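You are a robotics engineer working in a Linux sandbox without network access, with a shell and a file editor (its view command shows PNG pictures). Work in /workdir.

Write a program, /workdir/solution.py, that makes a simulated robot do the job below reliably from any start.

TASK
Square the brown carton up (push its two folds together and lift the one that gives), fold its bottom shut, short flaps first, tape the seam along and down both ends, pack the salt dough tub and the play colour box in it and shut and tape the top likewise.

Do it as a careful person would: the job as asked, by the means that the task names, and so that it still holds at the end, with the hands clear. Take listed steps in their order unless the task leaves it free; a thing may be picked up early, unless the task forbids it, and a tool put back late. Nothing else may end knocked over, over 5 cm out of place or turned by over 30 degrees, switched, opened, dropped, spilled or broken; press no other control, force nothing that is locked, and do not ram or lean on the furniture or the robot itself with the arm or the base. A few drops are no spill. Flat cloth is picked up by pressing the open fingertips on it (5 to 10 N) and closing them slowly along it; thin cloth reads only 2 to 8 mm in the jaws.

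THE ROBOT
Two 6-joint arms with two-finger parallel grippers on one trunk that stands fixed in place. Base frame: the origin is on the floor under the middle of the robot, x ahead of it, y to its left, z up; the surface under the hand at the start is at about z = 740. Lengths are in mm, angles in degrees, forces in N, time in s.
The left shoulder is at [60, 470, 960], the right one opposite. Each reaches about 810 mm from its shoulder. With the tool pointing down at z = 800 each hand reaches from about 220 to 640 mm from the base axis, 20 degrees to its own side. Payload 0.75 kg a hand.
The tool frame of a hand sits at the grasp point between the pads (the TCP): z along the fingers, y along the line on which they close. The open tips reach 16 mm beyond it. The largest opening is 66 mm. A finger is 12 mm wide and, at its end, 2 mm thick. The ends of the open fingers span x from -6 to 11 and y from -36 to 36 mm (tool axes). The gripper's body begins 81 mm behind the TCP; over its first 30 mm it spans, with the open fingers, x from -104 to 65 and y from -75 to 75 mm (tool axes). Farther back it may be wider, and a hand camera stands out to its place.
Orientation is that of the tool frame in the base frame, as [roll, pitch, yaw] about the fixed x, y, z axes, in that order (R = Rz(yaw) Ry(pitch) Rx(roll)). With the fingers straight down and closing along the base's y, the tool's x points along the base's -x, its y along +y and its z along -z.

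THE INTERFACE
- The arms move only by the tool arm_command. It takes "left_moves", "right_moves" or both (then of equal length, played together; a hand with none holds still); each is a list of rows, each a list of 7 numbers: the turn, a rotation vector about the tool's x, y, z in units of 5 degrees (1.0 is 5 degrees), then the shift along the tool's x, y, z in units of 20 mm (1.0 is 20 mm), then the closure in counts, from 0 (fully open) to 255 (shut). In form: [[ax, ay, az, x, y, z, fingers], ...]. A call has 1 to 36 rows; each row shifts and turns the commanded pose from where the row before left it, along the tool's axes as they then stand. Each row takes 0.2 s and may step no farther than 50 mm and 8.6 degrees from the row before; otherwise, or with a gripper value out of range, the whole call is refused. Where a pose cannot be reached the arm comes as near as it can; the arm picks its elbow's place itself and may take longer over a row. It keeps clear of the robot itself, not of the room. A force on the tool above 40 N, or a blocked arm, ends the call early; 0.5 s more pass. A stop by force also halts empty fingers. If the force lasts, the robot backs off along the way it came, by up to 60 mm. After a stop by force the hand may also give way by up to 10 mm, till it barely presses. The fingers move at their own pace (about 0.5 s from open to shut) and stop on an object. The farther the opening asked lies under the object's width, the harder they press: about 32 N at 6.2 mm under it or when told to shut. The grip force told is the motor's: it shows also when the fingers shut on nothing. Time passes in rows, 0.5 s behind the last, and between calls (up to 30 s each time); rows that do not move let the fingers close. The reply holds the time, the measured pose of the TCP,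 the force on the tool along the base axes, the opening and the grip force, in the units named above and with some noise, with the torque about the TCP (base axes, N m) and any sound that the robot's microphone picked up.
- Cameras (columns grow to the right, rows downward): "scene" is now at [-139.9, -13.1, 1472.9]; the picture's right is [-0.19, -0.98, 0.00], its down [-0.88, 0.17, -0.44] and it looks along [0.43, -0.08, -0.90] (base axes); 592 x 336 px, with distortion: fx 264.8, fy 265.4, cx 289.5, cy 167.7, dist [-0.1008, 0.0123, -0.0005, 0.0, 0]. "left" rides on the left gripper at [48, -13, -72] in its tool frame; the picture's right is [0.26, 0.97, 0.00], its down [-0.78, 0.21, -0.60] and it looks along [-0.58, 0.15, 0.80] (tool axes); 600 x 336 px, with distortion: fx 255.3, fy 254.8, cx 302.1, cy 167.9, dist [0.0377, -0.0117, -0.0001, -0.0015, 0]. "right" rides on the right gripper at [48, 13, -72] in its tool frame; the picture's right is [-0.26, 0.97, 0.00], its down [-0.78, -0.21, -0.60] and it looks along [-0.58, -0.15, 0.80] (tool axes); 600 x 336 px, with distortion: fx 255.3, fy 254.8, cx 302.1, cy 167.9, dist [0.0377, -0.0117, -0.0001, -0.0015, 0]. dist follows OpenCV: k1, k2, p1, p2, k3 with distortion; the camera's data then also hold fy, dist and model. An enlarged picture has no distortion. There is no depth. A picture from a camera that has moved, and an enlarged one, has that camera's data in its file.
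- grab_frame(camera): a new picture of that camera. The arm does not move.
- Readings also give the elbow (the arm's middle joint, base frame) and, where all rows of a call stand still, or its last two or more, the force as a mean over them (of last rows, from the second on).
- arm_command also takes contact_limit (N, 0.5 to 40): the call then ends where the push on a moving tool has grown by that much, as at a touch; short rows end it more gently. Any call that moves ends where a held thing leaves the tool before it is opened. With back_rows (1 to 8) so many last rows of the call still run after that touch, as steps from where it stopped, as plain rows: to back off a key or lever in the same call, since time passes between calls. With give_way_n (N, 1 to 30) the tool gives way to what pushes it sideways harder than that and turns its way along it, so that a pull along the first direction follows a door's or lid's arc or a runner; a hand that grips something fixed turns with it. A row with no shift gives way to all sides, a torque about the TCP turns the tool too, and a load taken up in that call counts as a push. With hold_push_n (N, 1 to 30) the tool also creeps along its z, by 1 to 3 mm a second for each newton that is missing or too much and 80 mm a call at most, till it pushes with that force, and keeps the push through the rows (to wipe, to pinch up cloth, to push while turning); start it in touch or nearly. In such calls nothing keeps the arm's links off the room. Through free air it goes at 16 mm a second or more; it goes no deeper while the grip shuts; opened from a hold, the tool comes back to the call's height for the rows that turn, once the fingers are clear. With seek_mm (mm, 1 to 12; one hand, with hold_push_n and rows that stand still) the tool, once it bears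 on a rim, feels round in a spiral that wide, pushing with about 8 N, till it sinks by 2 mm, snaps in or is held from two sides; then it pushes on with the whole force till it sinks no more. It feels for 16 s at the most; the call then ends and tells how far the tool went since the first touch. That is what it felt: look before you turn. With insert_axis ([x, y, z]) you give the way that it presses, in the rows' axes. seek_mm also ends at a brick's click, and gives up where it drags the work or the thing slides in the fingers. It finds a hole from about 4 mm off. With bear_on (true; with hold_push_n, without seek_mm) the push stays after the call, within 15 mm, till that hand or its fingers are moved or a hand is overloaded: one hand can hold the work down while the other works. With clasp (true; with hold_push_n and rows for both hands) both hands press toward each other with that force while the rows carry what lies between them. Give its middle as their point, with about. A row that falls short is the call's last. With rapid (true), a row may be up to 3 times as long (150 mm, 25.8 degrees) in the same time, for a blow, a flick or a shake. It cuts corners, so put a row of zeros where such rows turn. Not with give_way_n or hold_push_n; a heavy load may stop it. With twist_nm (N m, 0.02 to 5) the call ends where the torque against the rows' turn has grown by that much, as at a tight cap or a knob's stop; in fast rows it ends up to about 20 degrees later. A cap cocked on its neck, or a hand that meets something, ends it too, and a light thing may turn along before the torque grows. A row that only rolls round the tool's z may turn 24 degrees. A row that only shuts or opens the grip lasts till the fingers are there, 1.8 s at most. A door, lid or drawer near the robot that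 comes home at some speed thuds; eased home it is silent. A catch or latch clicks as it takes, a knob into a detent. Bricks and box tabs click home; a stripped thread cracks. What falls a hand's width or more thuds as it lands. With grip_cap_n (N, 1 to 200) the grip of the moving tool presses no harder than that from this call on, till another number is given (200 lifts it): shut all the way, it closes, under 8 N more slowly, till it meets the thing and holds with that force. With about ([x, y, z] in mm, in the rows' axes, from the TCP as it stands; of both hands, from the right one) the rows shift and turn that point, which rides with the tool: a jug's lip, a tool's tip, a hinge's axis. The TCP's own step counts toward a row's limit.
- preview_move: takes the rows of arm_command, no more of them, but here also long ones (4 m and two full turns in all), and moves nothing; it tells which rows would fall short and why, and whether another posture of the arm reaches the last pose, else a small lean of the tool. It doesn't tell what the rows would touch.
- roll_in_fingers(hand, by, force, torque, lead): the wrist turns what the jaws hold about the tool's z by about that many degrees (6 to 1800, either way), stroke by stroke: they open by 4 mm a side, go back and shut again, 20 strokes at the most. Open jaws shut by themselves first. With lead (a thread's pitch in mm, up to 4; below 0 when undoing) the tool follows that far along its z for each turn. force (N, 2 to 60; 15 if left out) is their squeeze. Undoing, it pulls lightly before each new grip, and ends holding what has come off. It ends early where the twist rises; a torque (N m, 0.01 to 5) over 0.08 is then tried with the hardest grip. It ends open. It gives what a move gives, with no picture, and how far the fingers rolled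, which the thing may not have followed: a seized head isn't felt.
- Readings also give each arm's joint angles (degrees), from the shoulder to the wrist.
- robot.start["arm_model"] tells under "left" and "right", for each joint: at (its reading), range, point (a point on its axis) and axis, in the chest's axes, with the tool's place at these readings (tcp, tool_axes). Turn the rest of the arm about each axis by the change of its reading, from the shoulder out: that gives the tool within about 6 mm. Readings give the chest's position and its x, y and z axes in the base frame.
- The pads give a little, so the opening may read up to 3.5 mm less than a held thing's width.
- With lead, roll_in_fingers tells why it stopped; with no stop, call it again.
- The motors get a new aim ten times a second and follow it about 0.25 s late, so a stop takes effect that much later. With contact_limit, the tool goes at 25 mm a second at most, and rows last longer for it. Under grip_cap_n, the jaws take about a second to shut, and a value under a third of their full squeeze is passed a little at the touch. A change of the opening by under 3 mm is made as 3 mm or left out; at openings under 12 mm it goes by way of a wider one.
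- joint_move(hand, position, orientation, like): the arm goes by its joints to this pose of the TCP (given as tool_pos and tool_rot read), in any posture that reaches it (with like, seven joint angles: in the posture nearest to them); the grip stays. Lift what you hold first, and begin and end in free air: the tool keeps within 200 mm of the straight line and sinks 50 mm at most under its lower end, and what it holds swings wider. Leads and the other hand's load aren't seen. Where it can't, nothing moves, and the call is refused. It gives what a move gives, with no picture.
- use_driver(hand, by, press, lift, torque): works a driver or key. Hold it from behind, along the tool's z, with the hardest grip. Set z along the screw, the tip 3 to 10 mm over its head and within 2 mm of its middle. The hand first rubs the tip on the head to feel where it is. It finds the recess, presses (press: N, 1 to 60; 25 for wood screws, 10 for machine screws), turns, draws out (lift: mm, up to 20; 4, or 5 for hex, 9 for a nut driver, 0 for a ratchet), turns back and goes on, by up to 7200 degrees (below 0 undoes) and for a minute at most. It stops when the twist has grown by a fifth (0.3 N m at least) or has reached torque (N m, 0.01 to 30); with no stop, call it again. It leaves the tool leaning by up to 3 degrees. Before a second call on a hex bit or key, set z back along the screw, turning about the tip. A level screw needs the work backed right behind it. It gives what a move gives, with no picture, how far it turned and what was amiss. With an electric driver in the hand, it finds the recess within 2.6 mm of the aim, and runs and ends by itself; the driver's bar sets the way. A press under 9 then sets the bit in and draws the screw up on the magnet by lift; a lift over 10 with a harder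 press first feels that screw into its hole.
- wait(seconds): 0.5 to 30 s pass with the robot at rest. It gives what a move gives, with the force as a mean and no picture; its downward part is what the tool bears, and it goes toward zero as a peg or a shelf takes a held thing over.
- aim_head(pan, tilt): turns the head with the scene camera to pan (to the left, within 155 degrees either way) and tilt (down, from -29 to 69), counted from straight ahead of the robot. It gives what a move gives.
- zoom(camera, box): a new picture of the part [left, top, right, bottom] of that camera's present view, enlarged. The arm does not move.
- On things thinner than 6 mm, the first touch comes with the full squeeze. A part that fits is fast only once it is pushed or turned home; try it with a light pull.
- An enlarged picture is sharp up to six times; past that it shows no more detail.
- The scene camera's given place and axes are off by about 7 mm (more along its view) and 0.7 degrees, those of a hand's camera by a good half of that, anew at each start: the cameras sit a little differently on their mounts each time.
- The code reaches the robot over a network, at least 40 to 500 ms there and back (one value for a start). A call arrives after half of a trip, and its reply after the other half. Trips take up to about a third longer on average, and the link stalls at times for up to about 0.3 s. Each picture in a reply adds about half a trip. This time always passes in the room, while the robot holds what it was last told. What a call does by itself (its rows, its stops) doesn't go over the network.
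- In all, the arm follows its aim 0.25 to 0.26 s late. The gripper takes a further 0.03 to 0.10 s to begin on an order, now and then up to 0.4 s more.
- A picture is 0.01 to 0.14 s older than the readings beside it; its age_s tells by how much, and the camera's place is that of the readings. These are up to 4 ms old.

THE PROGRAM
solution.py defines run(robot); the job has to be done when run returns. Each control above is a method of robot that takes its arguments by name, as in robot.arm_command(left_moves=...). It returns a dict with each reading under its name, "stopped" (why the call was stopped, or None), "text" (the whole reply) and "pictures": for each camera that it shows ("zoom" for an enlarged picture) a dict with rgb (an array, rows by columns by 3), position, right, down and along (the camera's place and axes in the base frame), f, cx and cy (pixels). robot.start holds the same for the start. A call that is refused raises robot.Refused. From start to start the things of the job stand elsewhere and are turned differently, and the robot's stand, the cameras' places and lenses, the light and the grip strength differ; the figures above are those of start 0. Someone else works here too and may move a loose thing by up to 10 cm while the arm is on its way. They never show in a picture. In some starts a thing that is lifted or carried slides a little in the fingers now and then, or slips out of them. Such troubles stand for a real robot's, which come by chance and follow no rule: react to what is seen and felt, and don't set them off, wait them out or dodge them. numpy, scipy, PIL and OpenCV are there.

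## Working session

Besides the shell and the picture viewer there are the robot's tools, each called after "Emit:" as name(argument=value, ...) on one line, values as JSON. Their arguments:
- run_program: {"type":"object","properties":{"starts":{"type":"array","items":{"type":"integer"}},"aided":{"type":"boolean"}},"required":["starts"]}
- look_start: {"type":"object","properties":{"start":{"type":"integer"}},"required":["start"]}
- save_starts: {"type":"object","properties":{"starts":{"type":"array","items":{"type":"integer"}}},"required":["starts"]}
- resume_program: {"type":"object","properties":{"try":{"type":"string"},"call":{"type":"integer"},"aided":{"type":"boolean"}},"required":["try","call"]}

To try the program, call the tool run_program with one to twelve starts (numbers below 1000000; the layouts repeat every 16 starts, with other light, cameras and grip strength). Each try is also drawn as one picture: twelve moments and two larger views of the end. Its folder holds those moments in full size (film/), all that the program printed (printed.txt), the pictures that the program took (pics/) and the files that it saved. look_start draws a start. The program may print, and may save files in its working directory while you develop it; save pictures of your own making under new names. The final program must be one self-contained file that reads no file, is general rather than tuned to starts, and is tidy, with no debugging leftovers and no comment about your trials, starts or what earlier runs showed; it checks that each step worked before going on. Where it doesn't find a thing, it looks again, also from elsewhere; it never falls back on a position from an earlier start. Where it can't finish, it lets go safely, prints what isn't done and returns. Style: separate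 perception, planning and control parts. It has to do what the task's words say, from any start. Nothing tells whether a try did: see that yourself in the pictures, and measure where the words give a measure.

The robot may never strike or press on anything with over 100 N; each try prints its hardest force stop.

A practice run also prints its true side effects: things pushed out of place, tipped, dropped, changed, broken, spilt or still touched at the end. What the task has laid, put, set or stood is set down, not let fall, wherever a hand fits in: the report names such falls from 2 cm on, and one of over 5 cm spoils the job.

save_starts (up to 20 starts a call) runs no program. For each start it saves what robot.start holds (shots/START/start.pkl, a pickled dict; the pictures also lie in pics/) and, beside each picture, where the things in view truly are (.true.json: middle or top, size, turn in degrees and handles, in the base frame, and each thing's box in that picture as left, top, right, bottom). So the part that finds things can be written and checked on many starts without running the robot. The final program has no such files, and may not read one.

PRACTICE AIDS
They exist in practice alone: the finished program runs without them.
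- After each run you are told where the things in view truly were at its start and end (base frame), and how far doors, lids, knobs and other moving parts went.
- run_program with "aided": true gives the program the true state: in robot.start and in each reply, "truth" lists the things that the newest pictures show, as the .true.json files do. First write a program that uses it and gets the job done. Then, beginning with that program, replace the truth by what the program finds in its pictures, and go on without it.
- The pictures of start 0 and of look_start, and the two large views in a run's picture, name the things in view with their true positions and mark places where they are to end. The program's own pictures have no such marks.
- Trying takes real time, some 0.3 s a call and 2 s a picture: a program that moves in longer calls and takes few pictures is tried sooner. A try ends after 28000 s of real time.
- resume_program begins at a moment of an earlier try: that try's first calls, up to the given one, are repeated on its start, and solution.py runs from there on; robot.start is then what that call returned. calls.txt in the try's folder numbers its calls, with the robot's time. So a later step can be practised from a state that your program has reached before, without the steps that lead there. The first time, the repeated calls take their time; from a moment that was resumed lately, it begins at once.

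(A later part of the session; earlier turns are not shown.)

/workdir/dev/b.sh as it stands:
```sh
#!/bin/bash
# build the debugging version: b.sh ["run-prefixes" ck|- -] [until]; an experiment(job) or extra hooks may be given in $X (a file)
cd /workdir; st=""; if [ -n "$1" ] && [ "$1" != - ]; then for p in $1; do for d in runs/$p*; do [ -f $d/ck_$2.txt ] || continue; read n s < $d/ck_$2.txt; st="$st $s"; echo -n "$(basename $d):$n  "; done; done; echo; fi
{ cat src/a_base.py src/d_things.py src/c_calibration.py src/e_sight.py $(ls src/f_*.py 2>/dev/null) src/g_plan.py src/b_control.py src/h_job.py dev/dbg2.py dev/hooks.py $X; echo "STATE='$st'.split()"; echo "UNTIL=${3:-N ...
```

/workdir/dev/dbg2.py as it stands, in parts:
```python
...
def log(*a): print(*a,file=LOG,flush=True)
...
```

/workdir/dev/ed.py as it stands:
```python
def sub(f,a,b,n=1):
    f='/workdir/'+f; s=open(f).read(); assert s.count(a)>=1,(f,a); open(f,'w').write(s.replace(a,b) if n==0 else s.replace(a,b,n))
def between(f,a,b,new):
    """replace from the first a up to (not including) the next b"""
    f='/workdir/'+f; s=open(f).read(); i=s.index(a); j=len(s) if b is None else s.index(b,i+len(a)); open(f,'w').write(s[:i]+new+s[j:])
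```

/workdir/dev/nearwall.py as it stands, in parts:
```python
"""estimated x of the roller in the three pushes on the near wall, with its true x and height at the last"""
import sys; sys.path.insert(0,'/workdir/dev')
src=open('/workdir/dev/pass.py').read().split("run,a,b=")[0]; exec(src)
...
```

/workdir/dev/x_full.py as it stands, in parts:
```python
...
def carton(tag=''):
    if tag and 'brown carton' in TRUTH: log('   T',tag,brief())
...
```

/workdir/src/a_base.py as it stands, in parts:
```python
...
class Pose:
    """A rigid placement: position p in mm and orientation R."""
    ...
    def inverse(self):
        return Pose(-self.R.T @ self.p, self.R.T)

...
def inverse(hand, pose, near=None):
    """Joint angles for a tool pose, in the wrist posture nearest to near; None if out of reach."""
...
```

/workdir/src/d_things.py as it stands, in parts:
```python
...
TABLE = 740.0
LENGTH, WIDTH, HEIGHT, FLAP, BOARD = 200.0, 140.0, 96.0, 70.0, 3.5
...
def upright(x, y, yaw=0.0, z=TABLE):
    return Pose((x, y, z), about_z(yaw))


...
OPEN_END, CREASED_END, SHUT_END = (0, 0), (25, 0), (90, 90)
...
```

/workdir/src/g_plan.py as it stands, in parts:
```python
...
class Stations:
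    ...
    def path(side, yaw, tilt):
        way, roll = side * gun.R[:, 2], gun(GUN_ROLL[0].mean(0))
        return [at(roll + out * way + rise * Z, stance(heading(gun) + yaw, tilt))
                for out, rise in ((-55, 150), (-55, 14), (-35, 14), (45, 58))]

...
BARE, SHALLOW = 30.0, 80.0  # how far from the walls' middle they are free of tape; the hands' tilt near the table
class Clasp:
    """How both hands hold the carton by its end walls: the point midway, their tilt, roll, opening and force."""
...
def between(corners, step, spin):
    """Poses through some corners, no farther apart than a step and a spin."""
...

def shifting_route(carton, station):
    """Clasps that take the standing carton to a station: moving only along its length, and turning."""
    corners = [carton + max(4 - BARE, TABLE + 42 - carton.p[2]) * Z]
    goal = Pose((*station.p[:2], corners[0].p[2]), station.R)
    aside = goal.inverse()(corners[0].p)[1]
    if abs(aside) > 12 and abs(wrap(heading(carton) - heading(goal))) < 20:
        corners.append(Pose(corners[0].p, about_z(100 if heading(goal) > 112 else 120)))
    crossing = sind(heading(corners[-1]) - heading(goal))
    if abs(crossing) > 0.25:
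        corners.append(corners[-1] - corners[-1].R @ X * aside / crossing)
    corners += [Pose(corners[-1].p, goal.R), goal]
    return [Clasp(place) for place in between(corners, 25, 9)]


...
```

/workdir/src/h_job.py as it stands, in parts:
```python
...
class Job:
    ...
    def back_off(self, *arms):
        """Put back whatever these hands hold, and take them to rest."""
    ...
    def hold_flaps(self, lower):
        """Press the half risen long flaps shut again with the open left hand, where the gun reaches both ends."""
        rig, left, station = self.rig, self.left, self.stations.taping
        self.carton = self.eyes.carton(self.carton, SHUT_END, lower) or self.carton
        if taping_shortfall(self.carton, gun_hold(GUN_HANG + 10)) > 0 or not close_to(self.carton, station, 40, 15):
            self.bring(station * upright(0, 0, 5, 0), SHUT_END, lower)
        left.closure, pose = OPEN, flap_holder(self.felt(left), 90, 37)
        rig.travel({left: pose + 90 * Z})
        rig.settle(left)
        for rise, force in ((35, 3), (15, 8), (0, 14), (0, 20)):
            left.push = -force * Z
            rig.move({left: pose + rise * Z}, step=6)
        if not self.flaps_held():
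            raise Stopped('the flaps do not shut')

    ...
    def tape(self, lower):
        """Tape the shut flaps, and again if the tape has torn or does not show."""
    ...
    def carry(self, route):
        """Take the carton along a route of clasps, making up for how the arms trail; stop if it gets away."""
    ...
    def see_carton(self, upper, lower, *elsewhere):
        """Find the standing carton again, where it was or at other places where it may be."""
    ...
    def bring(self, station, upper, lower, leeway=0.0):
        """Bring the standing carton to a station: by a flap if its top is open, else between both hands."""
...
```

```bash
cd /workdir && python3 dev/rec.py 165_start409 658 704 lr | cut -c1-150
```

```text
658 carry:2363 B339,-110,790,117 L145,9,113 e0,0,0 F9,0,0 R-137,9,114 e1,-2,1 F1,9,0
659 carry:2364 B339,-110,790,117 L136,9,10 e1,0,-1 F-2,-1,3 R-127,10,10 e1,-1,0 F-1,-2,4
660 carry:2365 B339,-110,790,117 L125,10,-9 e0,1,0 F9,0,2 R-116,10,-10 e2,-1,-1 F-1,-2,4
661 carry:2366 B339,-110,790,117 L125,10,-9 e0,1,0 F9,0,2 R-118,14,-11 e0,3,-2 F1,-5,-4
662 carry:2366 B339,-110,790,117 L125,10,-9 e0,1,0 F8,0,3 R-119,9,-9 e-1,-2,1 F0,1,-5
663 carry:2366 B339,-110,790,117 L124,10,-9 e-1,1,0 F8,0,3 R-120,9,-9 e-1,-2,0 F-1,-8,-4
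664 carry:2368 B339,-108,790,116 L108,12,-7 e-1,1,2 F10,1,3 R-105,9,-9 e0,0,1 F-2,-8,-4
665 carry:2368 B337,-109,790,115 L107,12,-7 e-1,1,2 F7,2,2 R-103,6,-8 e2,1,1 F-4,-6,-5
666 carry:2368 B337,-109,790,115 L107,12,-7 e-1,1,2 F10,0,2 R-103,6,-8 e2,1,1 F-5,-8,-3
667 carry:2371 B331,-97,790,115 L107,12,-7 e-2,1,2 F-8,0,-5 R-103,7,-8 e2,1,1 F-5,-4,-4
668 carry:2371 B325,-85,790,115 L107,11,-8 e-2,1,2 F-8,0,-4 R-103,4,-8 e1,-1,2 F-7,8,2
669 carry:2371 B335,-78,790,123 L107,20,-9 e-2,-2,2 F13,-3,4 R-103,17,-10 e2,0,1 F-5,8,3
670 carry:2371 B343,-69,790,131 L108,33,-8 e-2,-2,2 F12,-4,3 R-102,29,-9 e1,0,1 F-4,9,2
671 carry:2371 B351,-60,790,139 L110,33,-10 e-5,-13,1 F12,-8,4 R-101,41,-10 e-3,0,1 F-4,10,2
672 carry:2371 B362,-67,790,140 L108,46,-10 e-1,-6,1 F17,-7,2 R-102,43,-10 e3,-2,1 F-1,9,3
673 carry:2371 B380,-81,790,141 L109,47,-9 e0,-3,1 F18,-7,2 R-101,46,-9 e3,-3,1 F1,10,1
674 carry:2377 B382,-82,790,141 L110,48,-9 e0,0,1 F6,-3,2 R-102,48,-9 e2,-2,1 F3,6,2
675 carry:2378 B382,-82,790,141 L129,48,-5 e1,0,0 F-9,7,-4 R-124,48,-4 e-2,-2,2 F3,6,2
676 carry:2379 B382,-82,790,141 L146,42,160 e1,-1,1 F0,0,-6 R-139,48,160 e-2,0,2 F1,1,-5
677 rest:1664 B382,-82,790,141 L146,43,160 e1,-1,1 F0,-1,-5 R-140,48,162 e-2,-1,3 F2,2,-4
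678 rest:1665 B382,-82,790,141 L306,-296,202 e0,-1,2 F1,2,-5 R-159,280,200 e1,0,0 F-3,-5,2
679 see_carton:2385 B382,-82,790,141 L306,-296,202 e0,-1,2 F1,2,-5 R-159,280,200 e1,0,0 F-3,-5,2
680 carry:2363 B382,-82,790,141 L145,11,114 e-1,-1,1 F7,-5,0 R-137,-3,114 e0,-2,1 F7,15,-3
681 carry:2364 B382,-82,790,141 L135,10,10 e0,-2,-1 F-1,1,3 R-127,-1,9 e1,-1,-1 F0,2,3
682 carry:2365 B382,-82,790,141 L124,11,-8 e-1,0,1 F8,-4,4 R-116,-2,-10 e2,-2,0 F-1,-2,4
683 carry:2366 B382,-82,790,141 L124,11,-8 e-1,0,1 F7,-6,3 R-118,1,-9 e0,1,0 F-6,-14,-4
684 carry:2368 B382,-82,790,141 L110,8,-8 e0,-2,1 F11,-5,2 R-103,0,-8 e0,-1,1 F-8,-14,-3
685 carry:2368 B383,-82,790,142 L110,7,-8 e-1,-3,0 F13,-4,2 R-101,2,-8 e1,-1,1 F-11,-14,-4
686 carry:2368 B383,-81,790,142 L109,8,-8 e-1,-2,1 F11,-2,3 R-102,4,-9 e1,0,1 F-12,-12,-4
687 carry:2371 B373,-89,790,134 L109,-6,-9 e0,-3,0 F-5,5,-7 R-102,-7,-9 e3,0,0 F-10,-13,-4
688 carry:2371 B363,-96,790,126 L109,-18,-8 e1,-2,1 F-6,4,-6 R-102,-16,-10 e3,2,0 F-7,-11,-4
689 carry:2371 B349,-99,790,116 L108,-28,-8 e1,-1,1 F-3,0,-4 R-102,-33,-10 e4,2,0 F-5,-11,-5
690 carry:2371 B340,-99,790,111 L105,-39,-8 e-1,3,2 F14,2,2 R-104,-34,-9 e3,2,0 F-5,-10,-5
691 carry:2371 B328,-94,790,103 L104,-51,-9 e-1,4,2 F14,5,4 R-105,-43,-9 e4,2,0 F-3,-9,-4
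692 carry:2371 B328,-111,790,98 L106,-48,-10 e1,3,1 F17,5,3 R-102,-53,-9 e6,5,0 F0,-9,-5
693 carry:2371 B331,-133,790,97 L106,-47,-9 e1,2,1 F17,6,2 R-102,-57,-9 e5,5,0 F0,-7,-6
694 carry:2371 B335,-155,790,98 L106,-48,-9 e0,3,1 F18,6,2 R-102,-55,-10 e5,5,0 F-2,-9,-6
695 carry:2371 B339,-160,790,102 L108,-39,-9 e1,2,1 F-9,-6,-5 R-100,-62,-9 e5,4,0 F-4,9,2
696 carry:2371 B341,-168,790,109 L110,-39,-8 e1,0,1 F-10,-4,-4 R-98,-63,-9 e4,3,0 F-5,5,2
697 carry:2371 B348,-176,790,119 L111,-40,-6 e0,-1,4 F14,-1,0 R-98,-58,-10 e4,2,0 F-5,9,2
698 carry:2371 B352,-180,790,126 L112,-40,-9 e0,-4,2 F18,-4,3 R-98,-59,-10 e3,2,0 F-3,10,2
699 carry:2371 B359,-185,790,135 L113,-40,-10 e0,-5,2 F17,-6,3 R-98,-56,-10 e2,1,-1 F-2,10,2
700 carry:2371 B344,-168,790,138 L111,-41,-9 e-2,-4,1 F-8,7,-5 R-99,-48,-9 e1,1,0 F-12,-12,-5
701 carry:2371 B326,-152,790,138 L111,-40,-9 e-2,-4,1 F-8,6,-4 R-99,-47,-9 e1,1,0 F-11,-12,-4
702 carry:2377 B324,-151,790,138 L111,-39,-9 e-1,-2,1 F-9,6,-5 R-100,-49,-9 e2,1,1 F-5,-7,-3
703 carry:2378 B324,-150,790,138 L130,-37,-5 e1,-1,0 F-10,6,-4 R-121,-49,-4 e-1,0,1 F5,10,1
704 carry:2379 B324,-150,790,138 L148,-39,160 e2,0,1 F-1,0,-4 R-139,-48,159 e-2,1,1 F1,-1,-5
```

```bash
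cd /workdir && cat > /tmp/e1.py <<'EOF'
import sys; sys.path.insert(0,'/workdir/dev')
from ed import *
between('src/g_plan.py','def shifting_route(','    aside = goal.inverse()','''def shifting_route(carton, station):
    """Clasps that take the standing carton to a station: moving only along its length, and turning.

    On its head it turns about its middle. Packed, it is clasped higher up and turns about the heavy tub."""
    pivot, height = (0, 4 - BARE) if carton.p[2] > TABLE + HEIGHT else (75, BARE - 4)
    corners = [carton * Pose((pivot, 0, height))]
    goal = Pose((*station(pivot, 0, 0)[:2], corners[0].p[2]), station.R)
''')
sub('src/g_plan.py','return [Clasp(place) for place in between(corners, 25, 9)]','return [Clasp(place * Pose(-pivot * X)) for place in between(corners, 25, 9)]')
sub('src/h_job.py','self.bring(station * upright(0, 0, 5, 0), SHUT_END, lower)','self.bring(station * upright(0, 0, 5, 0), SHUT_END, lower, 4)')
EOF
python3 /tmp/e1.py; cat > dev/x_askew.py <<'EOF'
def experiment(job):
    lower=SHUT_END if job.carton.p[2]<820 else OPEN_END
    rng=np.random.default_rng(int(job.stamp*10))
    job.back_off(job.left)
    for k in range(3):
        st=job.stations.taping
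        wrong=upright(st.p[0]+rng.uniform(-10,10),st.p[1]+rng.uniform(-20,30),[122,153,125][k])
        job.see_carton(SHUT_END,lower); job.carry(shifting_route(job.carton,wrong)); job.see_carton(SHUT_END,lower,wrong); log('== askew'); carton('askew')
        if k<2: job.hold_flaps(lower); carton('held'); job.back_off(job.left)
    job.tape(lower)
EOF
X="dev/x_full.py dev/x_askew.py" dev/b.sh "159_start409 159_start401 159_start408" 13
```

```text
159_start409:619  159_start401:542  159_start408:519  
```

Emit:
resume_program(try="159_start401", call=542, aided=true)

```text
start 401: the program ran to its end; ended at 1653 s after 313 calls; force stops 0; side effects: none; picture: runs/167_start401/film.png
truly, at the start (base frame, mm): brown carton middle [351.0, -128.0, 742.0], turned -100.0 degrees; salt dough tub middle [336.0, 49.0, 771.0], turned 167.0 degrees; brown carton inside top [309.0, -121.0, 813.0], turned -100.0 degrees; play colour box middle [486.0, 142.0, 765.0], turned 160.0 degrees; brown carton back top flap middle [409.0, -281.0, 751.0], turned to 0.0 degrees (shut 90.0, open 0.0); brown carton back wall middle [326.0, -266.0, 751.0], turned to 178.0 degrees (shut 90.0, open 0.0); brown carton back bottom flap middle [244.0, -251.0, 751.0], turned to 0.0 degrees (shut 90.0, open 0.0); brown carton front top flap middle [433.0, -143.0, 742.0], turned to 0.0 degrees (shut 90.0, open 0.0); red tape gun middle [416.0, -473.0, 769.0], turned 14.0 degrees; brown carton left top flap middle [435.0, -113.0, 748.0], turned to 0.0 degrees (shut 90.0, open 0.0); carton leaflet middle [599.0, -149.0, 873.0], turned -92.0 degrees; brown carton left wall middle [356.0, -99.0, 748.0], turned to 2.0 degrees (shut 90.0, open 0.0); brown carton front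 bottom flap middle [268.0, -114.0, 742.0], turned to 0.0 degrees (shut 90.0, open 0.0); brown carton left bottom flap middle [277.0, -85.0, 748.0], turned to 0.0 degrees (shut 90.0, open 0.0); noodle die middle [278.0, 300.0, 747.0], turned 90.0 degrees; pin cap middle [373.0, 300.0, 749.0], turned 90.0 degrees
truly, at the end (base frame, mm): brown carton middle [383.0, -51.0, 790.0], turned -42.0 degrees; lever knob middle [383.0, 390.0, 757.0], turned 90.0 degrees; pin cap middle [373.0, 300.0, 749.0], turned 90.0 degrees; red tape gun middle [419.0, -468.0, 769.0], turned 13.0 degrees; star die middle [288.0, 390.0, 747.0], turned 90.0 degrees; noodle die middle [278.0, 300.0, 747.0], turned 90.0 degrees; press piston middle [478.0, 295.0, 777.0], turned 90.0 degrees; press barrel middle [488.0, 385.0, 775.0], turned 90.0 degrees; brown carton right top flap middle [386.0, -151.0, 834.0], turned to 90.1 degrees (shut 90.0, open 0.0); press stand middle [436.0, 515.0, 837.0], turned -90.0 degrees; brown carton back top flap middle [315.0, -134.0, 838.0], turned to 90.0 degrees (shut 90.0, open 0.0); brown carton right wall middle [413.0, -174.0, 790.0], turned to 87.8 degrees (shut 90.0, open 0.0); brown carton back wall middle [291.0, -161.0, 790.0], turned to 92.2 degrees (shut 90.0, open 0.0); brown carton front top flap middle [360.0, -77.0, 838.0], turned to 90.3 degrees (shut 90.0, open 0.0); pivot pin middle [393.0, 645.0, 780.0], turned 90.0 degrees; brown carton left top flap middle [289.0, -61.0, 834.0], turned to 90.0 degrees (shut 90.0, open 0.0)
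truly, parts that move: brown carton back top flap turns from 90 (shut) to 0 (open) degrees: 0 at the start, 0 to 90.3 on the way, 90 at the end; brown carton back wall turns from 90 (shut) to 0 (open) degrees: 178 at the start, 92.2 to 178 on the way, 92.2 at the end; brown carton back bottom flap turns from 90 (shut) to 0 (open) degrees: 0 at the start, 0 to 0 on the way, 0 at the end; brown carton front top flap turns from 90 (shut) to 0 (open) degrees: 0 at the start, 0 to 90.4 on the way, 90.3 at the end; brown carton left top flap turns from 90 (shut) to 0 (open) degrees: 0 at the start, 0 to 90 on the way, 90 at the end; brown carton left wall turns from 90 (shut) to 0 (open) degrees: 2 at the start, 2 to 87.8 on the way, 87.8 at the end; brown carton front bottom flap turns from 90 (shut) to 0 (open) degrees: 0 at the start, 0 to 90 on the way, 89.8 at the end; brown carton left bottom flap turns from 90 (shut) to 0 (open) degrees: 0 at the start, 0 to 0 on the way, 0 at the end
```

```bash
cd /workdir && grep -v "heard\|see \|fit carton\|BACK OFF None\|T back" runs/167_*/log.txt | cut -c1-150 | head -60
```

```text
   575 carried to [ 324.8 -100.8  817. ] 122
   T carried [330 -98 790 120] btf=53 ftf=52 t90
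== askew
   T askew [330 -98 790 120] btf=53 ftf=52 t90
   REACH right hold_flaps:2056 68
   577 shortfall 68
   604 carried to [ 328. -115.  817.] 140
   T carried [ 336 -102  790  138] btf=53 ftf=52 t90
   T held [ 336 -102  790  138]  t90
   644 carried to [ 322.3 -118.1  817. ] 153
   T carried [ 325 -108  790  151] btf=53 ftf=52 t90
== askew
   T askew [ 325 -108  790  151] btf=53 ftf=52 t90
   675 carried to [ 328. -115.  817.] 140
   T carried [ 331 -110  790  139] btf=53 ftf=52 t90
   T held [ 331 -111  790  139]  t90
   714 carried to [ 324.6 -103.6  817. ] 125
   T carried [ 330 -101  790  124] btf=53 ftf=52 t90
== askew
   T askew [ 330 -101  790  124] btf=53 ftf=52 t90
   716 shortfall 48
   742 carried to [ 328. -115.  817.] 140
   T carried [ 335 -102  790  138] btf=53 ftf=52 t90
   ! 761 take_gun:2155 stopped in row 15 (right hand): the held thing left the tool; the commanded pose is now the measured one
   762 BACK OFF ('take_gun:2155', ('stopped in row 15 (right hand): the held thing left the tool; the commanded pose is now th
   held tip[-45. -18.  -5.] beta 51 play -0 twist -0
   G true tip[-38. -20.  -2.] beta 48 play 0 twist -4 op 21.8 q [  9.  -0. 108.   0.  72. -40.]
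   835 lay_tape True [(-119, -2), (100, 7), (160, 90)]
   held tip[-49. -18.  -5.] beta 54 play -0 twist -0
   G true tip[-43. -21.  -1.] beta 50 play 1 twist -2 op 21.8 q [  8.  -0. 109.   0.  71. -40.]
   849 taped seam 0.338
   852 taped near 0.182
   853 taped far 0.217
DONE 1652.3
```

```bash
cd /workdir && cp -r src bak/src_168 && X="dev/x_full.py" dev/b.sh - -
```

```text
(no output)
```

Emit:
run_program(starts=[412,413,414,415,416,417,418,419,420,421,422,423], aided=true)

```text
start 412: the program ran to its end; ended at 1028 s after 574 calls; force stops 0; side effects: none; picture: runs/168_start412/film.png
truly, at the start (base frame, mm): brown carton middle [403.0, 5.0, 742.0], turned -90.0 degrees; salt dough tub middle [442.0, 196.0, 771.0], turned 13.0 degrees; brown carton inside top [361.0, 5.0, 813.0], turned -90.0 degrees; play colour box middle [466.0, 296.0, 765.0], turned -91.0 degrees; brown carton left bottom flap middle [323.0, 35.0, 748.0], turned to 0.0 degrees (shut 90.0, open 0.0); brown carton left wall middle [403.0, 35.0, 748.0], turned to 2.0 degrees (shut 90.0, open 0.0); brown carton left top flap middle [483.0, 35.0, 748.0], turned to 0.0 degrees (shut 90.0, open 0.0); brown carton front bottom flap middle [319.0, 5.0, 742.0], turned to 0.0 degrees (shut 90.0, open 0.0); brown carton back bottom flap middle [319.0, -135.0, 751.0], turned to 0.0 degrees (shut 90.0, open 0.0); noodle die middle [328.0, 450.0, 747.0], turned 90.0 degrees; pin cap middle [423.0, 450.0, 749.0], turned 90.0 degrees; brown carton front top flap middle [487.0, 5.0, 742.0], turned to 0.0 degrees (shut 90.0, open 0.0); brown carton back wall middle [403.0, -135.0, 751.0], turned to 178.0 degrees (shut 90.0, open 0.0); press piston middle [528.0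, 445.0, 777.0], turned 90.0 degrees; brown carton back top flap middle [487.0, -135.0, 751.0], turned to 0.0 degrees (shut 90.0, open 0.0); star die middle [338.0, 540.0, 747.0], turned 90.0 degrees
truly, at the end (base frame, mm): brown carton middle [396.0, -67.0, 790.0], turned -47.0 degrees; red tape gun middle [449.0, -379.0, 769.0], turned 1.0 degrees; noodle die middle [328.0, 450.0, 747.0], turned 90.0 degrees; pin cap middle [423.0, 450.0, 749.0], turned 90.0 degrees; brown carton right top flap middle [390.0, -167.0, 834.0], turned to 90.0 degrees (shut 90.0, open 0.0); brown carton back top flap middle [322.0, -145.0, 838.0], turned to 90.0 degrees (shut 90.0, open 0.0); brown carton right wall middle [416.0, -193.0, 790.0], turned to 87.5 degrees (shut 90.0, open 0.0); brown carton back wall middle [296.0, -169.0, 790.0], turned to 92.5 degrees (shut 90.0, open 0.0); star die middle [338.0, 540.0, 747.0], turned 90.0 degrees; press piston middle [528.0, 445.0, 777.0], turned 90.0 degrees; lever knob middle [433.0, 540.0, 757.0], turned 90.0 degrees; brown carton front top flap middle [370.0, -91.0, 838.0], turned to 90.3 degrees (shut 90.0, open 0.0); press barrel middle [538.0, 535.0, 775.0], turned 90.0 degrees; brown carton left top flap middle [302.0, -69.0, 834.0], turned to 90.0 degrees (shut 90.0, open 0.0); brown carton left wall middle [276.0, -44.0, 790.0], turned to 87.5 degrees (shut 90.0, open 0.0); press stand middle [485.0, 665.0, 837.0], turned -90.0 degrees
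truly, parts that move: brown carton left bottom flap turns from 90 (shut) to 0 (open) degrees: 0 at the start, -0.1 to 100.7 on the way, 89.7 at the end; brown carton left wall turns from 90 (shut) to 0 (open) degrees: 2 at the start, 2 to 135 on the way, 87.5 at the end; brown carton left top flap turns from 90 (shut) to 0 (open) degrees: 0 at the start, -1.3 to 90 on the way, 90 at the end; brown carton front bottom flap turns from 90 (shut) to 0 (open) degrees: 0 at the start, 0 to 90.4 on the way, 90 at the end; brown carton back bottom flap turns from 90 (shut) to 0 (open) degrees: 0 at the start, -9.4 to 90.4 on the way, 90 at the end; brown carton front top flap turns from 90 (shut) to 0 (open) degrees: 0 at the start, -1.9 to 90.3 on the way, 90.3 at the end; brown carton back wall turns from 90 (shut) to 0 (open) degrees: 178 at the start, 45 to 178 on the way, 92.5 at the end; brown carton back top flap turns from 90 (shut) to 0 (open) degrees: 0 at the start, -1.4 to 90.3 on the way, 90 at the end

start 413: the program ran to its end; ended at 1273 s after 624 calls; force stops 0; side effects: none; picture: runs/168_start413/film.png
truly, at the start (base frame, mm): brown carton middle [472.0, -160.0, 742.0], turned -115.0 degrees; salt dough tub middle [321.0, 33.0, 771.0], turned 117.0 degrees; brown carton inside top [434.0, -142.0, 813.0], turned -115.0 degrees; play colour box middle [523.0, 30.0, 765.0], turned 80.0 degrees; brown carton back bottom flap middle [337.0, -251.0, 751.0], turned to 0.0 degrees (shut 90.0, open 0.0); brown carton back wall middle [413.0, -287.0, 751.0], turned to 178.0 degrees (shut 90.0, open 0.0); brown carton front bottom flap middle [396.0, -124.0, 742.0], turned to 0.0 degrees (shut 90.0, open 0.0); brown carton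 left bottom flap middle [412.0, -99.0, 748.0], turned to 0.0 degrees (shut 90.0, open 0.0); brown carton back top flap middle [489.0, -322.0, 751.0], turned to 0.0 degrees (shut 90.0, open 0.0); noodle die middle [328.0, 300.0, 747.0], turned 90.0 degrees; brown carton left wall middle [485.0, -132.0, 748.0], turned to 2.0 degrees (shut 90.0, open 0.0); pin cap middle [423.0, 300.0, 749.0], turned 90.0 degrees; brown carton front top flap middle [548.0, -195.0, 742.0], turned to 0.0 degrees (shut 90.0, open 0.0); brown carton left top flap middle [557.0, -166.0, 748.0], turned to 0.0 degrees (shut 90.0, open 0.0); press piston middle [528.0, 295.0, 777.0], turned 90.0 degrees; red tape gun middle [448.0, -499.0, 769.0], turned 3.0 degrees
truly, at the end (base frame, mm): brown carton middle [398.0, -66.0, 790.0], turned -48.0 degrees; noodle die middle [328.0, 300.0, 747.0], turned 90.0 degrees; star die middle [338.0, 390.0, 747.0], turned 90.0 degrees; lever knob middle [433.0, 390.0, 757.0], turned 90.0 degrees; pin cap middle [423.0, 300.0, 749.0], turned 90.0 degrees; red tape gun middle [450.0, -499.0, 769.0], turned 2.0 degrees; brown carton right top flap middle [390.0, -166.0, 834.0], turned to 90.0 degrees (shut 90.0, open 0.0); brown carton back top flap middle [321.0, -142.0, 838.0], turned to 90.1 degrees (shut 90.0, open 0.0); press piston middle [528.0, 295.0, 777.0], turned 90.0 degrees; brown carton right wall middle [415.0, -192.0, 790.0], turned to 88.1 degrees (shut 90.0, open 0.0); press barrel middle [538.0, 385.0, 775.0], turned 90.0 degrees; brown carton back wall middle [295.0, -166.0, 790.0], turned to 91.9 degrees (shut 90.0, open 0.0); press stand middle [485.0, 515.0, 837.0], turned -90.0 degrees; brown carton front top flap middle [372.0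, -90.0, 838.0], turned to 90.3 degrees (shut 90.0, open 0.0); brown carton left top flap middle [303.0, -66.0, 834.0], turned to 90.0 degrees (shut 90.0, open 0.0); pivot pin middle [443.0, 645.0, 780.0], turned 90.0 degrees
truly, parts that move: brown carton back bottom flap turns from 90 (shut) to 0 (open) degrees: 0 at the start, -10.1 to 90.4 on the way, 90 at the end; brown carton back wall turns from 90 (shut) to 0 (open) degrees: 178 at the start, 45 to 178 on the way, 91.9 at the end; brown carton front bottom flap turns from 90 (shut) to 0 (open) degrees: 0 at the start, -1.1 to 90.5 on the way, 90 at the end; brown carton left bottom flap turns from 90 (shut) to 0 (open) degrees: 0 at the start, -0.9 to 94.6 on the way, 89.7 at the end; brown carton back top flap turns from 90 (shut) to 0 (open) degrees: 0 at the start, -3 to 90.3 on the way, 90.1 at the end; brown carton left wall turns from 90 (shut) to 0 (open) degrees: 2 at the start, 2 to 135 on the way, 88.1 at the end; brown carton front top flap turns from 90 (shut) to 0 (open) degrees: 0 at the start, -2.6 to 90.3 on the way, 90.3 at the end; brown carton left top flap turns from 90 (shut) to 0 (open) degrees: 0 at the start, -1.1 to 91.7 on the way, 90 at the end

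start 414: the program ran to its end; ended at 996 s after 648 calls; force stops 0; side effects: none; picture: runs/168_start414/film.png
truly, at the start (base frame, mm): brown carton middle [482.0, -152.0, 742.0], turned -139.0 degrees; salt dough tub middle [338.0, 45.0, 771.0], turned -177.0 degrees; brown carton inside top [455.0, -121.0, 813.0], turned -139.0 degrees; play colour box middle [340.0, 219.0, 765.0], turned -21.0 degrees; brown carton back wall middle [376.0, -244.0, 751.0], turned to 178.0 degrees (shut 90.0, open 0.0); brown carton back top flap middle [431.0, -307.0, 751.0], turned to 0.0 degrees (shut 90.0, open 0.0); brown carton back bottom flap middle [321.0, -180.0, 751.0], turned to 0.0 degrees (shut 90.0, open 0.0); brown carton front top flap middle [537.0, -216.0, 742.0], turned to 0.0 degrees (shut 90.0, open 0.0); brown carton left wall middle [505.0, -133.0, 748.0], turned to 2.0 degrees (shut 90.0, open 0.0); brown carton left top flap middle [557.0, -193.0, 748.0], turned to 0.0 degrees (shut 90.0, open 0.0); brown carton front bottom flap middle [427.0, -89.0, 742.0], turned to 0.0 degrees (shut 90.0, open 0.0); red tape gun middle [469.0, -436.0, 769.0], turned -1.0 degrees; brown carton left bottom flap middle [453.0, -72.0, 748.0], turned to 0.0 degrees (shut 90.0, open 0.0); noodle die middle [328.0, 350.0, 747.0], turned 90.0 degrees; pin cap middle [423.0, 350.0, 749.0], turned 90.0 degrees; press piston middle [528.0, 345.0, 777.0], turned 90.0 degrees
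truly, at the end (base frame, mm): brown carton middle [391.0, -66.0, 790.0], turned -46.0 degrees; noodle die middle [328.0, 350.0, 747.0], turned 90.0 degrees; pin cap middle [423.0, 350.0, 749.0], turned 90.0 degrees; star die middle [338.0, 440.0, 747.0], turned 90.0 degrees; lever knob middle [433.0, 440.0, 757.0], turned 90.0 degrees; red tape gun middle [475.0, -437.0, 769.0], turned -3.0 degrees; brown carton right top flap middle [387.0, -166.0, 834.0], turned to 90.1 degrees (shut 90.0, open 0.0); brown carton back top flap middle [318.0, -145.0, 838.0], turned to 90.2 degrees (shut 90.0, open 0.0); press piston middle [528.0, 345.0, 777.0], turned 90.0 degrees; brown carton right wall middle [413.0, -191.0, 790.0], turned to 87.7 degrees (shut 90.0, open 0.0); brown carton back wall middle [292.0, -170.0, 790.0], turned to 92.3 degrees (shut 90.0, open 0.0); press barrel middle [538.0, 435.0, 775.0], turned 90.0 degrees; brown carton front top flap middle [365.0, -90.0, 838.0], turned to 90.3 degrees (shut 90.0, open 0.0); press stand middle [486.0, 565.0, 837.0], turned -90.0 degrees; brown carton left top flap middle [296.0, -69.0, 834.0], turned to 90.0 degrees (shut 90.0, open 0.0); brown carton left wall middle [270.0, -45.0, 790.0], turned to 87.7 degrees (shut 90.0, open 0.0)
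truly, parts that move: brown carton back wall turns from 90 (shut) to 0 (open) degrees: 178 at the start, 45 to 178 on the way, 92.3 at the end; brown carton back top flap turns from 90 (shut) to 0 (open) degrees: 0 at the start, -1.4 to 90.3 on the way, 90.2 at the end; brown carton back bottom flap turns from 90 (shut) to 0 (open) degrees: 0 at the start, -8.3 to 90.3 on the way, 90 at the end; brown carton front top flap turns from 90 (shut) to 0 (open) degrees: 0 at the start, -2.2 to 90.4 on the way, 90.3 at the end; brown carton left wall turns from 90 (shut) to 0 (open) degrees: 2 at the start, 2 to 135 on the way, 87.7 at the end; brown carton left top flap turns from 90 (shut) to 0 (open) degrees: 0 at the start, -0.9 to 90 on the way, 90 at the end; brown carton front bottom flap turns from 90 (shut) to 0 (open) degrees: 0 at the start, -1.3 to 90.4 on the way, 90 at the end; brown carton left bottom flap turns from 90 (shut) to 0 (open) degrees: 0 at the start, -0.8 to 95.9 on the way, 89.7 at the end

start 415: the program ran to its end; ended at 968 s after 617 calls; force stops 0; side effects: none; picture: runs/168_start415/film.png
truly, at the start (base frame, mm): salt dough tub middle [492.0, 74.0, 771.0], turned 126.0 degrees; brown carton inside top [471.0, -101.0, 813.0], turned -101.0 degrees; play colour box middle [373.0, 150.0, 765.0], turned -126.0 degrees; brown carton back bottom flap middle [404.0, -230.0, 751.0], turned to 0.0 degrees (shut 90.0, open 0.0); brown carton back wall middle [486.0, -246.0, 751.0], turned to 178.0 degrees (shut 90.0, open 0.0); brown carton front bottom flap middle [430.0, -93.0, 742.0], turned to 0.0 degrees (shut 90.0, open 0.0); red tape gun middle [473.0, -427.0, 769.0], turned 20.0 degrees; brown carton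 back top flap middle [568.0, -262.0, 751.0], turned to 0.0 degrees (shut 90.0, open 0.0); brown carton left bottom flap middle [439.0, -64.0, 748.0], turned to 0.0 degrees (shut 90.0, open 0.0); brown carton left wall middle [518.0, -79.0, 748.0], turned to 2.0 degrees (shut 90.0, open 0.0); brown carton front top flap middle [595.0, -124.0, 742.0], turned to 0.0 degrees (shut 90.0, open 0.0); brown carton left top flap middle [596.0, -94.0, 748.0], turned to 0.0 degrees (shut 90.0, open 0.0); noodle die middle [378.0, 350.0, 747.0], turned 90.0 degrees
truly, at the end (base frame, mm): brown carton middle [417.0, -66.0, 790.0], turned -46.0 degrees; noodle die middle [378.0, 350.0, 747.0], turned 90.0 degrees; star die middle [388.0, 440.0, 747.0], turned 90.0 degrees; red tape gun middle [477.0, -426.0, 769.0], turned 18.0 degrees; pin cap middle [473.0, 350.0, 749.0], turned 90.0 degrees; brown carton right top flap middle [412.0, -166.0, 834.0], turned to 90.0 degrees (shut 90.0, open 0.0); brown carton back top flap middle [342.0, -144.0, 838.0], turned to 90.2 degrees (shut 90.0, open 0.0); lever knob middle [483.0, 440.0, 757.0], turned 90.0 degrees; brown carton back wall middle [316.0, -169.0, 790.0], turned to 92.0 degrees (shut 90.0, open 0.0); brown carton right wall middle [437.0, -191.0, 790.0], turned to 88.0 degrees (shut 90.0, open 0.0); press piston middle [578.0, 345.0, 777.0], turned 90.0 degrees; press barrel middle [588.0, 435.0, 775.0], turned 90.0 degrees; brown carton front top flap middle [391.0, -91.0, 838.0], turned to 90.3 degrees (shut 90.0, open 0.0); brown carton left top flap middle [322.0, -69.0, 834.0], turned to 90.0 degrees (shut 90.0, open 0.0); press stand middle [536.0, 565.0, 837.0], turned -90.0 degrees; brown carton left wall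 middle [296.0, -44.0, 790.0], turned to 88.0 degrees (shut 90.0, open 0.0)
truly, parts that move: brown carton back bottom flap turns from 90 (shut) to 0 (open) degrees: 0 at the start, -8.4 to 90.4 on the way, 90 at the end; brown carton back wall turns from 90 (shut) to 0 (open) degrees: 178 at the start, 45 to 178 on the way, 92 at the end; brown carton front bottom flap turns from 90 (shut) to 0 (open) degrees: 0 at the start, -2.4 to 90.4 on the way, 90 at the end; brown carton back top flap turns from 90 (shut) to 0 (open) degrees: 0 at the start, -1.5 to 90.3 on the way, 90.2 at the end; brown carton left bottom flap turns from 90 (shut) to 0 (open) degrees: 0 at the start, -1.1 to 99.3 on the way, 89.7 at the end; brown carton left wall turns from 90 (shut) to 0 (open) degrees: 2 at the start, 2 to 135 on the way, 88 at the end; brown carton front top flap turns from 90 (shut) to 0 (open) degrees: 0 at the start, -1.5 to 90.3 on the way, 90.3 at the end; brown carton left top flap turns from 90 (shut) to 0 (open) degrees: 0 at the start, -1 to 92.6 on the way, 90 at the end

start 416: the program ran to its end; ended at 1057 s after 636 calls; force stops 0; side effects: none; picture: runs/168_start416/film.png
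truly, at the start (base frame, mm): brown carton middle [472.0, -96.0, 742.0], turned -92.0 degrees; salt dough tub middle [300.0, 72.0, 771.0], turned 142.0 degrees; brown carton inside top [430.0, -95.0, 813.0], turned -92.0 degrees; play colour box middle [466.0, 128.0, 765.0], turned -179.0 degrees; brown carton back bottom flap middle [384.0, -233.0, 751.0], turned to 0.0 degrees (shut 90.0, open 0.0); brown carton back wall middle [468.0, -236.0, 751.0], turned to 178.0 degrees (shut 90.0, open 0.0); brown carton front bottom flap middle [388.0, -93.0, 742.0], turned to 0.0 degrees (shut 90.0, open 0.0); brown carton left bottom flap middle [393.0, -63.0, 748.0], turned to 0.0 degrees (shut 90.0, open 0.0); brown carton left wall middle [473.0, -66.0, 748.0], turned to 2.0 degrees (shut 90.0, open 0.0); brown carton back top flap middle [551.0, -238.0, 751.0], turned to 0.0 degrees (shut 90.0, open 0.0); red tape gun middle [436.0, -430.0, 769.0], turned 5.0 degrees; brown carton front top flap middle [555.0, -98.0, 742.0], turned to 0.0 degrees (shut 90.0, open 0.0); brown carton left top flap middle [552.0, -68.0, 748.0], turned to 0.0 degrees (shut 90.0, open 0.0); noodle die middle [328.0, 350.0, 747.0], turned 90.0 degrees; pin cap middle [423.0, 350.0, 749.0], turned 90.0 degrees; carton leaflet middle [723.0, -116.0, 873.0], turned -91.0 degrees
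truly, at the end (base frame, mm): brown carton middle [402.0, -62.0, 790.0], turned -47.0 degrees; noodle die middle [328.0, 350.0, 747.0], turned 90.0 degrees; red tape gun middle [439.0, -423.0, 769.0], turned 12.0 degrees; pin cap middle [423.0, 350.0, 749.0], turned 90.0 degrees; star die middle [338.0, 440.0, 747.0], turned 90.0 degrees; lever knob middle [433.0, 440.0, 757.0], turned 90.0 degrees; brown carton right top flap middle [394.0, -162.0, 834.0], turned to 90.0 degrees (shut 90.0, open 0.0); press piston middle [528.0, 345.0, 777.0], turned 90.0 degrees; brown carton back top flap middle [326.0, -138.0, 838.0], turned to 90.2 degrees (shut 90.0, open 0.0); brown carton right wall middle [419.0, -187.0, 790.0], turned to 87.8 degrees (shut 90.0, open 0.0); brown carton back wall middle [299.0, -163.0, 790.0], turned to 92.2 degrees (shut 90.0, open 0.0); press barrel middle [538.0, 435.0, 775.0], turned 90.0 degrees; brown carton front top flap middle [375.0, -86.0, 838.0], turned to 90.3 degrees (shut 90.0, open 0.0); press stand middle [486.0, 565.0, 837.0], turned -90.0 degrees; brown carton left top flap middle [307.0, -63.0, 834.0], turned to 90.0 degrees (shut 90.0, open 0.0); brown carton left wall middle [281.0, -37.0, 790.0], turned to 87.8 degrees (shut 90.0, open 0.0)
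truly, parts that move: brown carton back bottom flap turns from 90 (shut) to 0 (open) degrees: 0 at the start, -11.1 to 90.4 on the way, 90 at the end; brown carton back wall turns from 90 (shut) to 0 (open) degrees: 178 at the start, 45 to 178 on the way, 92.2 at the end; brown carton front bottom flap turns from 90 (shut) to 0 (open) degrees: 0 at the start, 0 to 90.4 on the way, 90 at the end; brown carton left bottom flap turns from 90 (shut) to 0 (open) degrees: 0 at the start, -1.2 to 103.9 on the way, 89.7 at the end; brown carton left wall turns from 90 (shut) to 0 (open) degrees: 2 at the start, 2 to 135 on the way, 87.8 at the end; brown carton back top flap turns from 90 (shut) to 0 (open) degrees: 0 at the start, -2.5 to 90.3 on the way, 90.2 at the end; brown carton front top flap turns from 90 (shut) to 0 (open) degrees: 0 at the start, -0.9 to 90.3 on the way, 90.3 at the end; brown carton left top flap turns from 90 (shut) to 0 (open) degrees: 0 at the start, -0.8 to 91.7 on the way, 90 at the end

start 417: the program ran to its end; ended at 1214 s after 615 calls; force stops 0; side effects: none; picture: runs/168_start417/film.png
truly, at the start (base frame, mm): brown carton middle [351.0, -128.0, 742.0], turned -100.0 degrees; salt dough tub middle [336.0, 49.0, 771.0], turned 167.0 degrees; brown carton inside top [309.0, -121.0, 813.0], turned -100.0 degrees; play colour box middle [486.0, 142.0, 765.0], turned 160.0 degrees; brown carton back wall middle [326.0, -266.0, 751.0], turned to 178.0 degrees (shut 90.0, open 0.0); brown carton back top flap middle [409.0, -281.0, 751.0], turned to 0.0 degrees (shut 90.0, open 0.0); brown carton left bottom flap middle [277.0, -85.0, 748.0], turned to 0.0 degrees (shut 90.0, open 0.0); brown carton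 left wall middle [356.0, -99.0, 748.0], turned to 2.0 degrees (shut 90.0, open 0.0); pin cap middle [373.0, 300.0, 749.0], turned 90.0 degrees; noodle die middle [278.0, 300.0, 747.0], turned 90.0 degrees; brown carton back bottom flap middle [244.0, -251.0, 751.0], turned to 0.0 degrees (shut 90.0, open 0.0); brown carton front top flap middle [433.0, -143.0, 742.0], turned to 0.0 degrees (shut 90.0, open 0.0); press piston middle [478.0, 295.0, 777.0], turned 90.0 degrees; brown carton left top flap middle [435.0, -113.0, 748.0], turned to 0.0 degrees (shut 90.0, open 0.0); brown carton front bottom flap middle [268.0, -114.0, 742.0], turned to 0.0 degrees (shut 90.0, open 0.0); carton leaflet middle [600.0, -149.0, 873.0], turned -92.0 degrees
truly, at the end (base frame, mm): brown carton middle [378.0, -63.0, 790.0], turned -47.0 degrees; lever knob middle [383.0, 390.0, 757.0], turned 90.0 degrees; pin cap middle [373.0, 300.0, 749.0], turned 90.0 degrees; red tape gun middle [424.0, -466.0, 769.0], turned 13.0 degrees; noodle die middle [278.0, 300.0, 747.0], turned 90.0 degrees; star die middle [288.0, 390.0, 747.0], turned 90.0 degrees; press piston middle [478.0, 295.0, 777.0], turned 90.0 degrees; press barrel middle [488.0, 385.0, 775.0], turned 90.0 degrees; brown carton right top flap middle [371.0, -162.0, 834.0], turned to 90.0 degrees (shut 90.0, open 0.0); brown carton right wall middle [396.0, -188.0, 790.0], turned to 88.4 degrees (shut 90.0, open 0.0); brown carton back top flap middle [301.0, -139.0, 838.0], turned to 90.2 degrees (shut 90.0, open 0.0); press stand middle [435.0, 515.0, 837.0], turned -90.0 degrees; brown carton back wall middle [275.0, -163.0, 790.0], turned to 91.6 degrees (shut 90.0, open 0.0); brown carton front top flap middle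 [352.0, -87.0, 838.0], turned to 90.3 degrees (shut 90.0, open 0.0); pivot pin middle [393.0, 645.0, 780.0], turned 90.0 degrees; brown carton left top flap middle [283.0, -64.0, 834.0], turned to 90.0 degrees (shut 90.0, open 0.0)
truly, parts that move: brown carton back wall turns from 90 (shut) to 0 (open) degrees: 178 at the start, 45 to 178 on the way, 91.6 at the end; brown carton back top flap turns from 90 (shut) to 0 (open) degrees: 0 at the start, -1.4 to 90.4 on the way, 90.2 at the end; brown carton left bottom flap turns from 90 (shut) to 0 (open) degrees: 0 at the start, -1.2 to 93.6 on the way, 89.7 at the end; brown carton left wall turns from 90 (shut) to 0 (open) degrees: 2 at the start, 2 to 135 on the way, 88.4 at the end; brown carton back bottom flap turns from 90 (shut) to 0 (open) degrees: 0 at the start, -10.3 to 90.4 on the way, 90 at the end; brown carton front top flap turns from 90 (shut) to 0 (open) degrees: 0 at the start, -1.6 to 90.3 on the way, 90.3 at the end; brown carton left top flap turns from 90 (shut) to 0 (open) degrees: 0 at the start, -1.5 to 92.5 on the way, 90 at the end; brown carton front bottom flap turns from 90 (shut) to 0 (open) degrees: 0 at the start, -1.5 to 90.4 on the way, 90 at the end

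start 418: the program ran to its end; ended at 1165 s after 686 calls; force stops 0; side effects: none; picture: runs/168_start418/film.png
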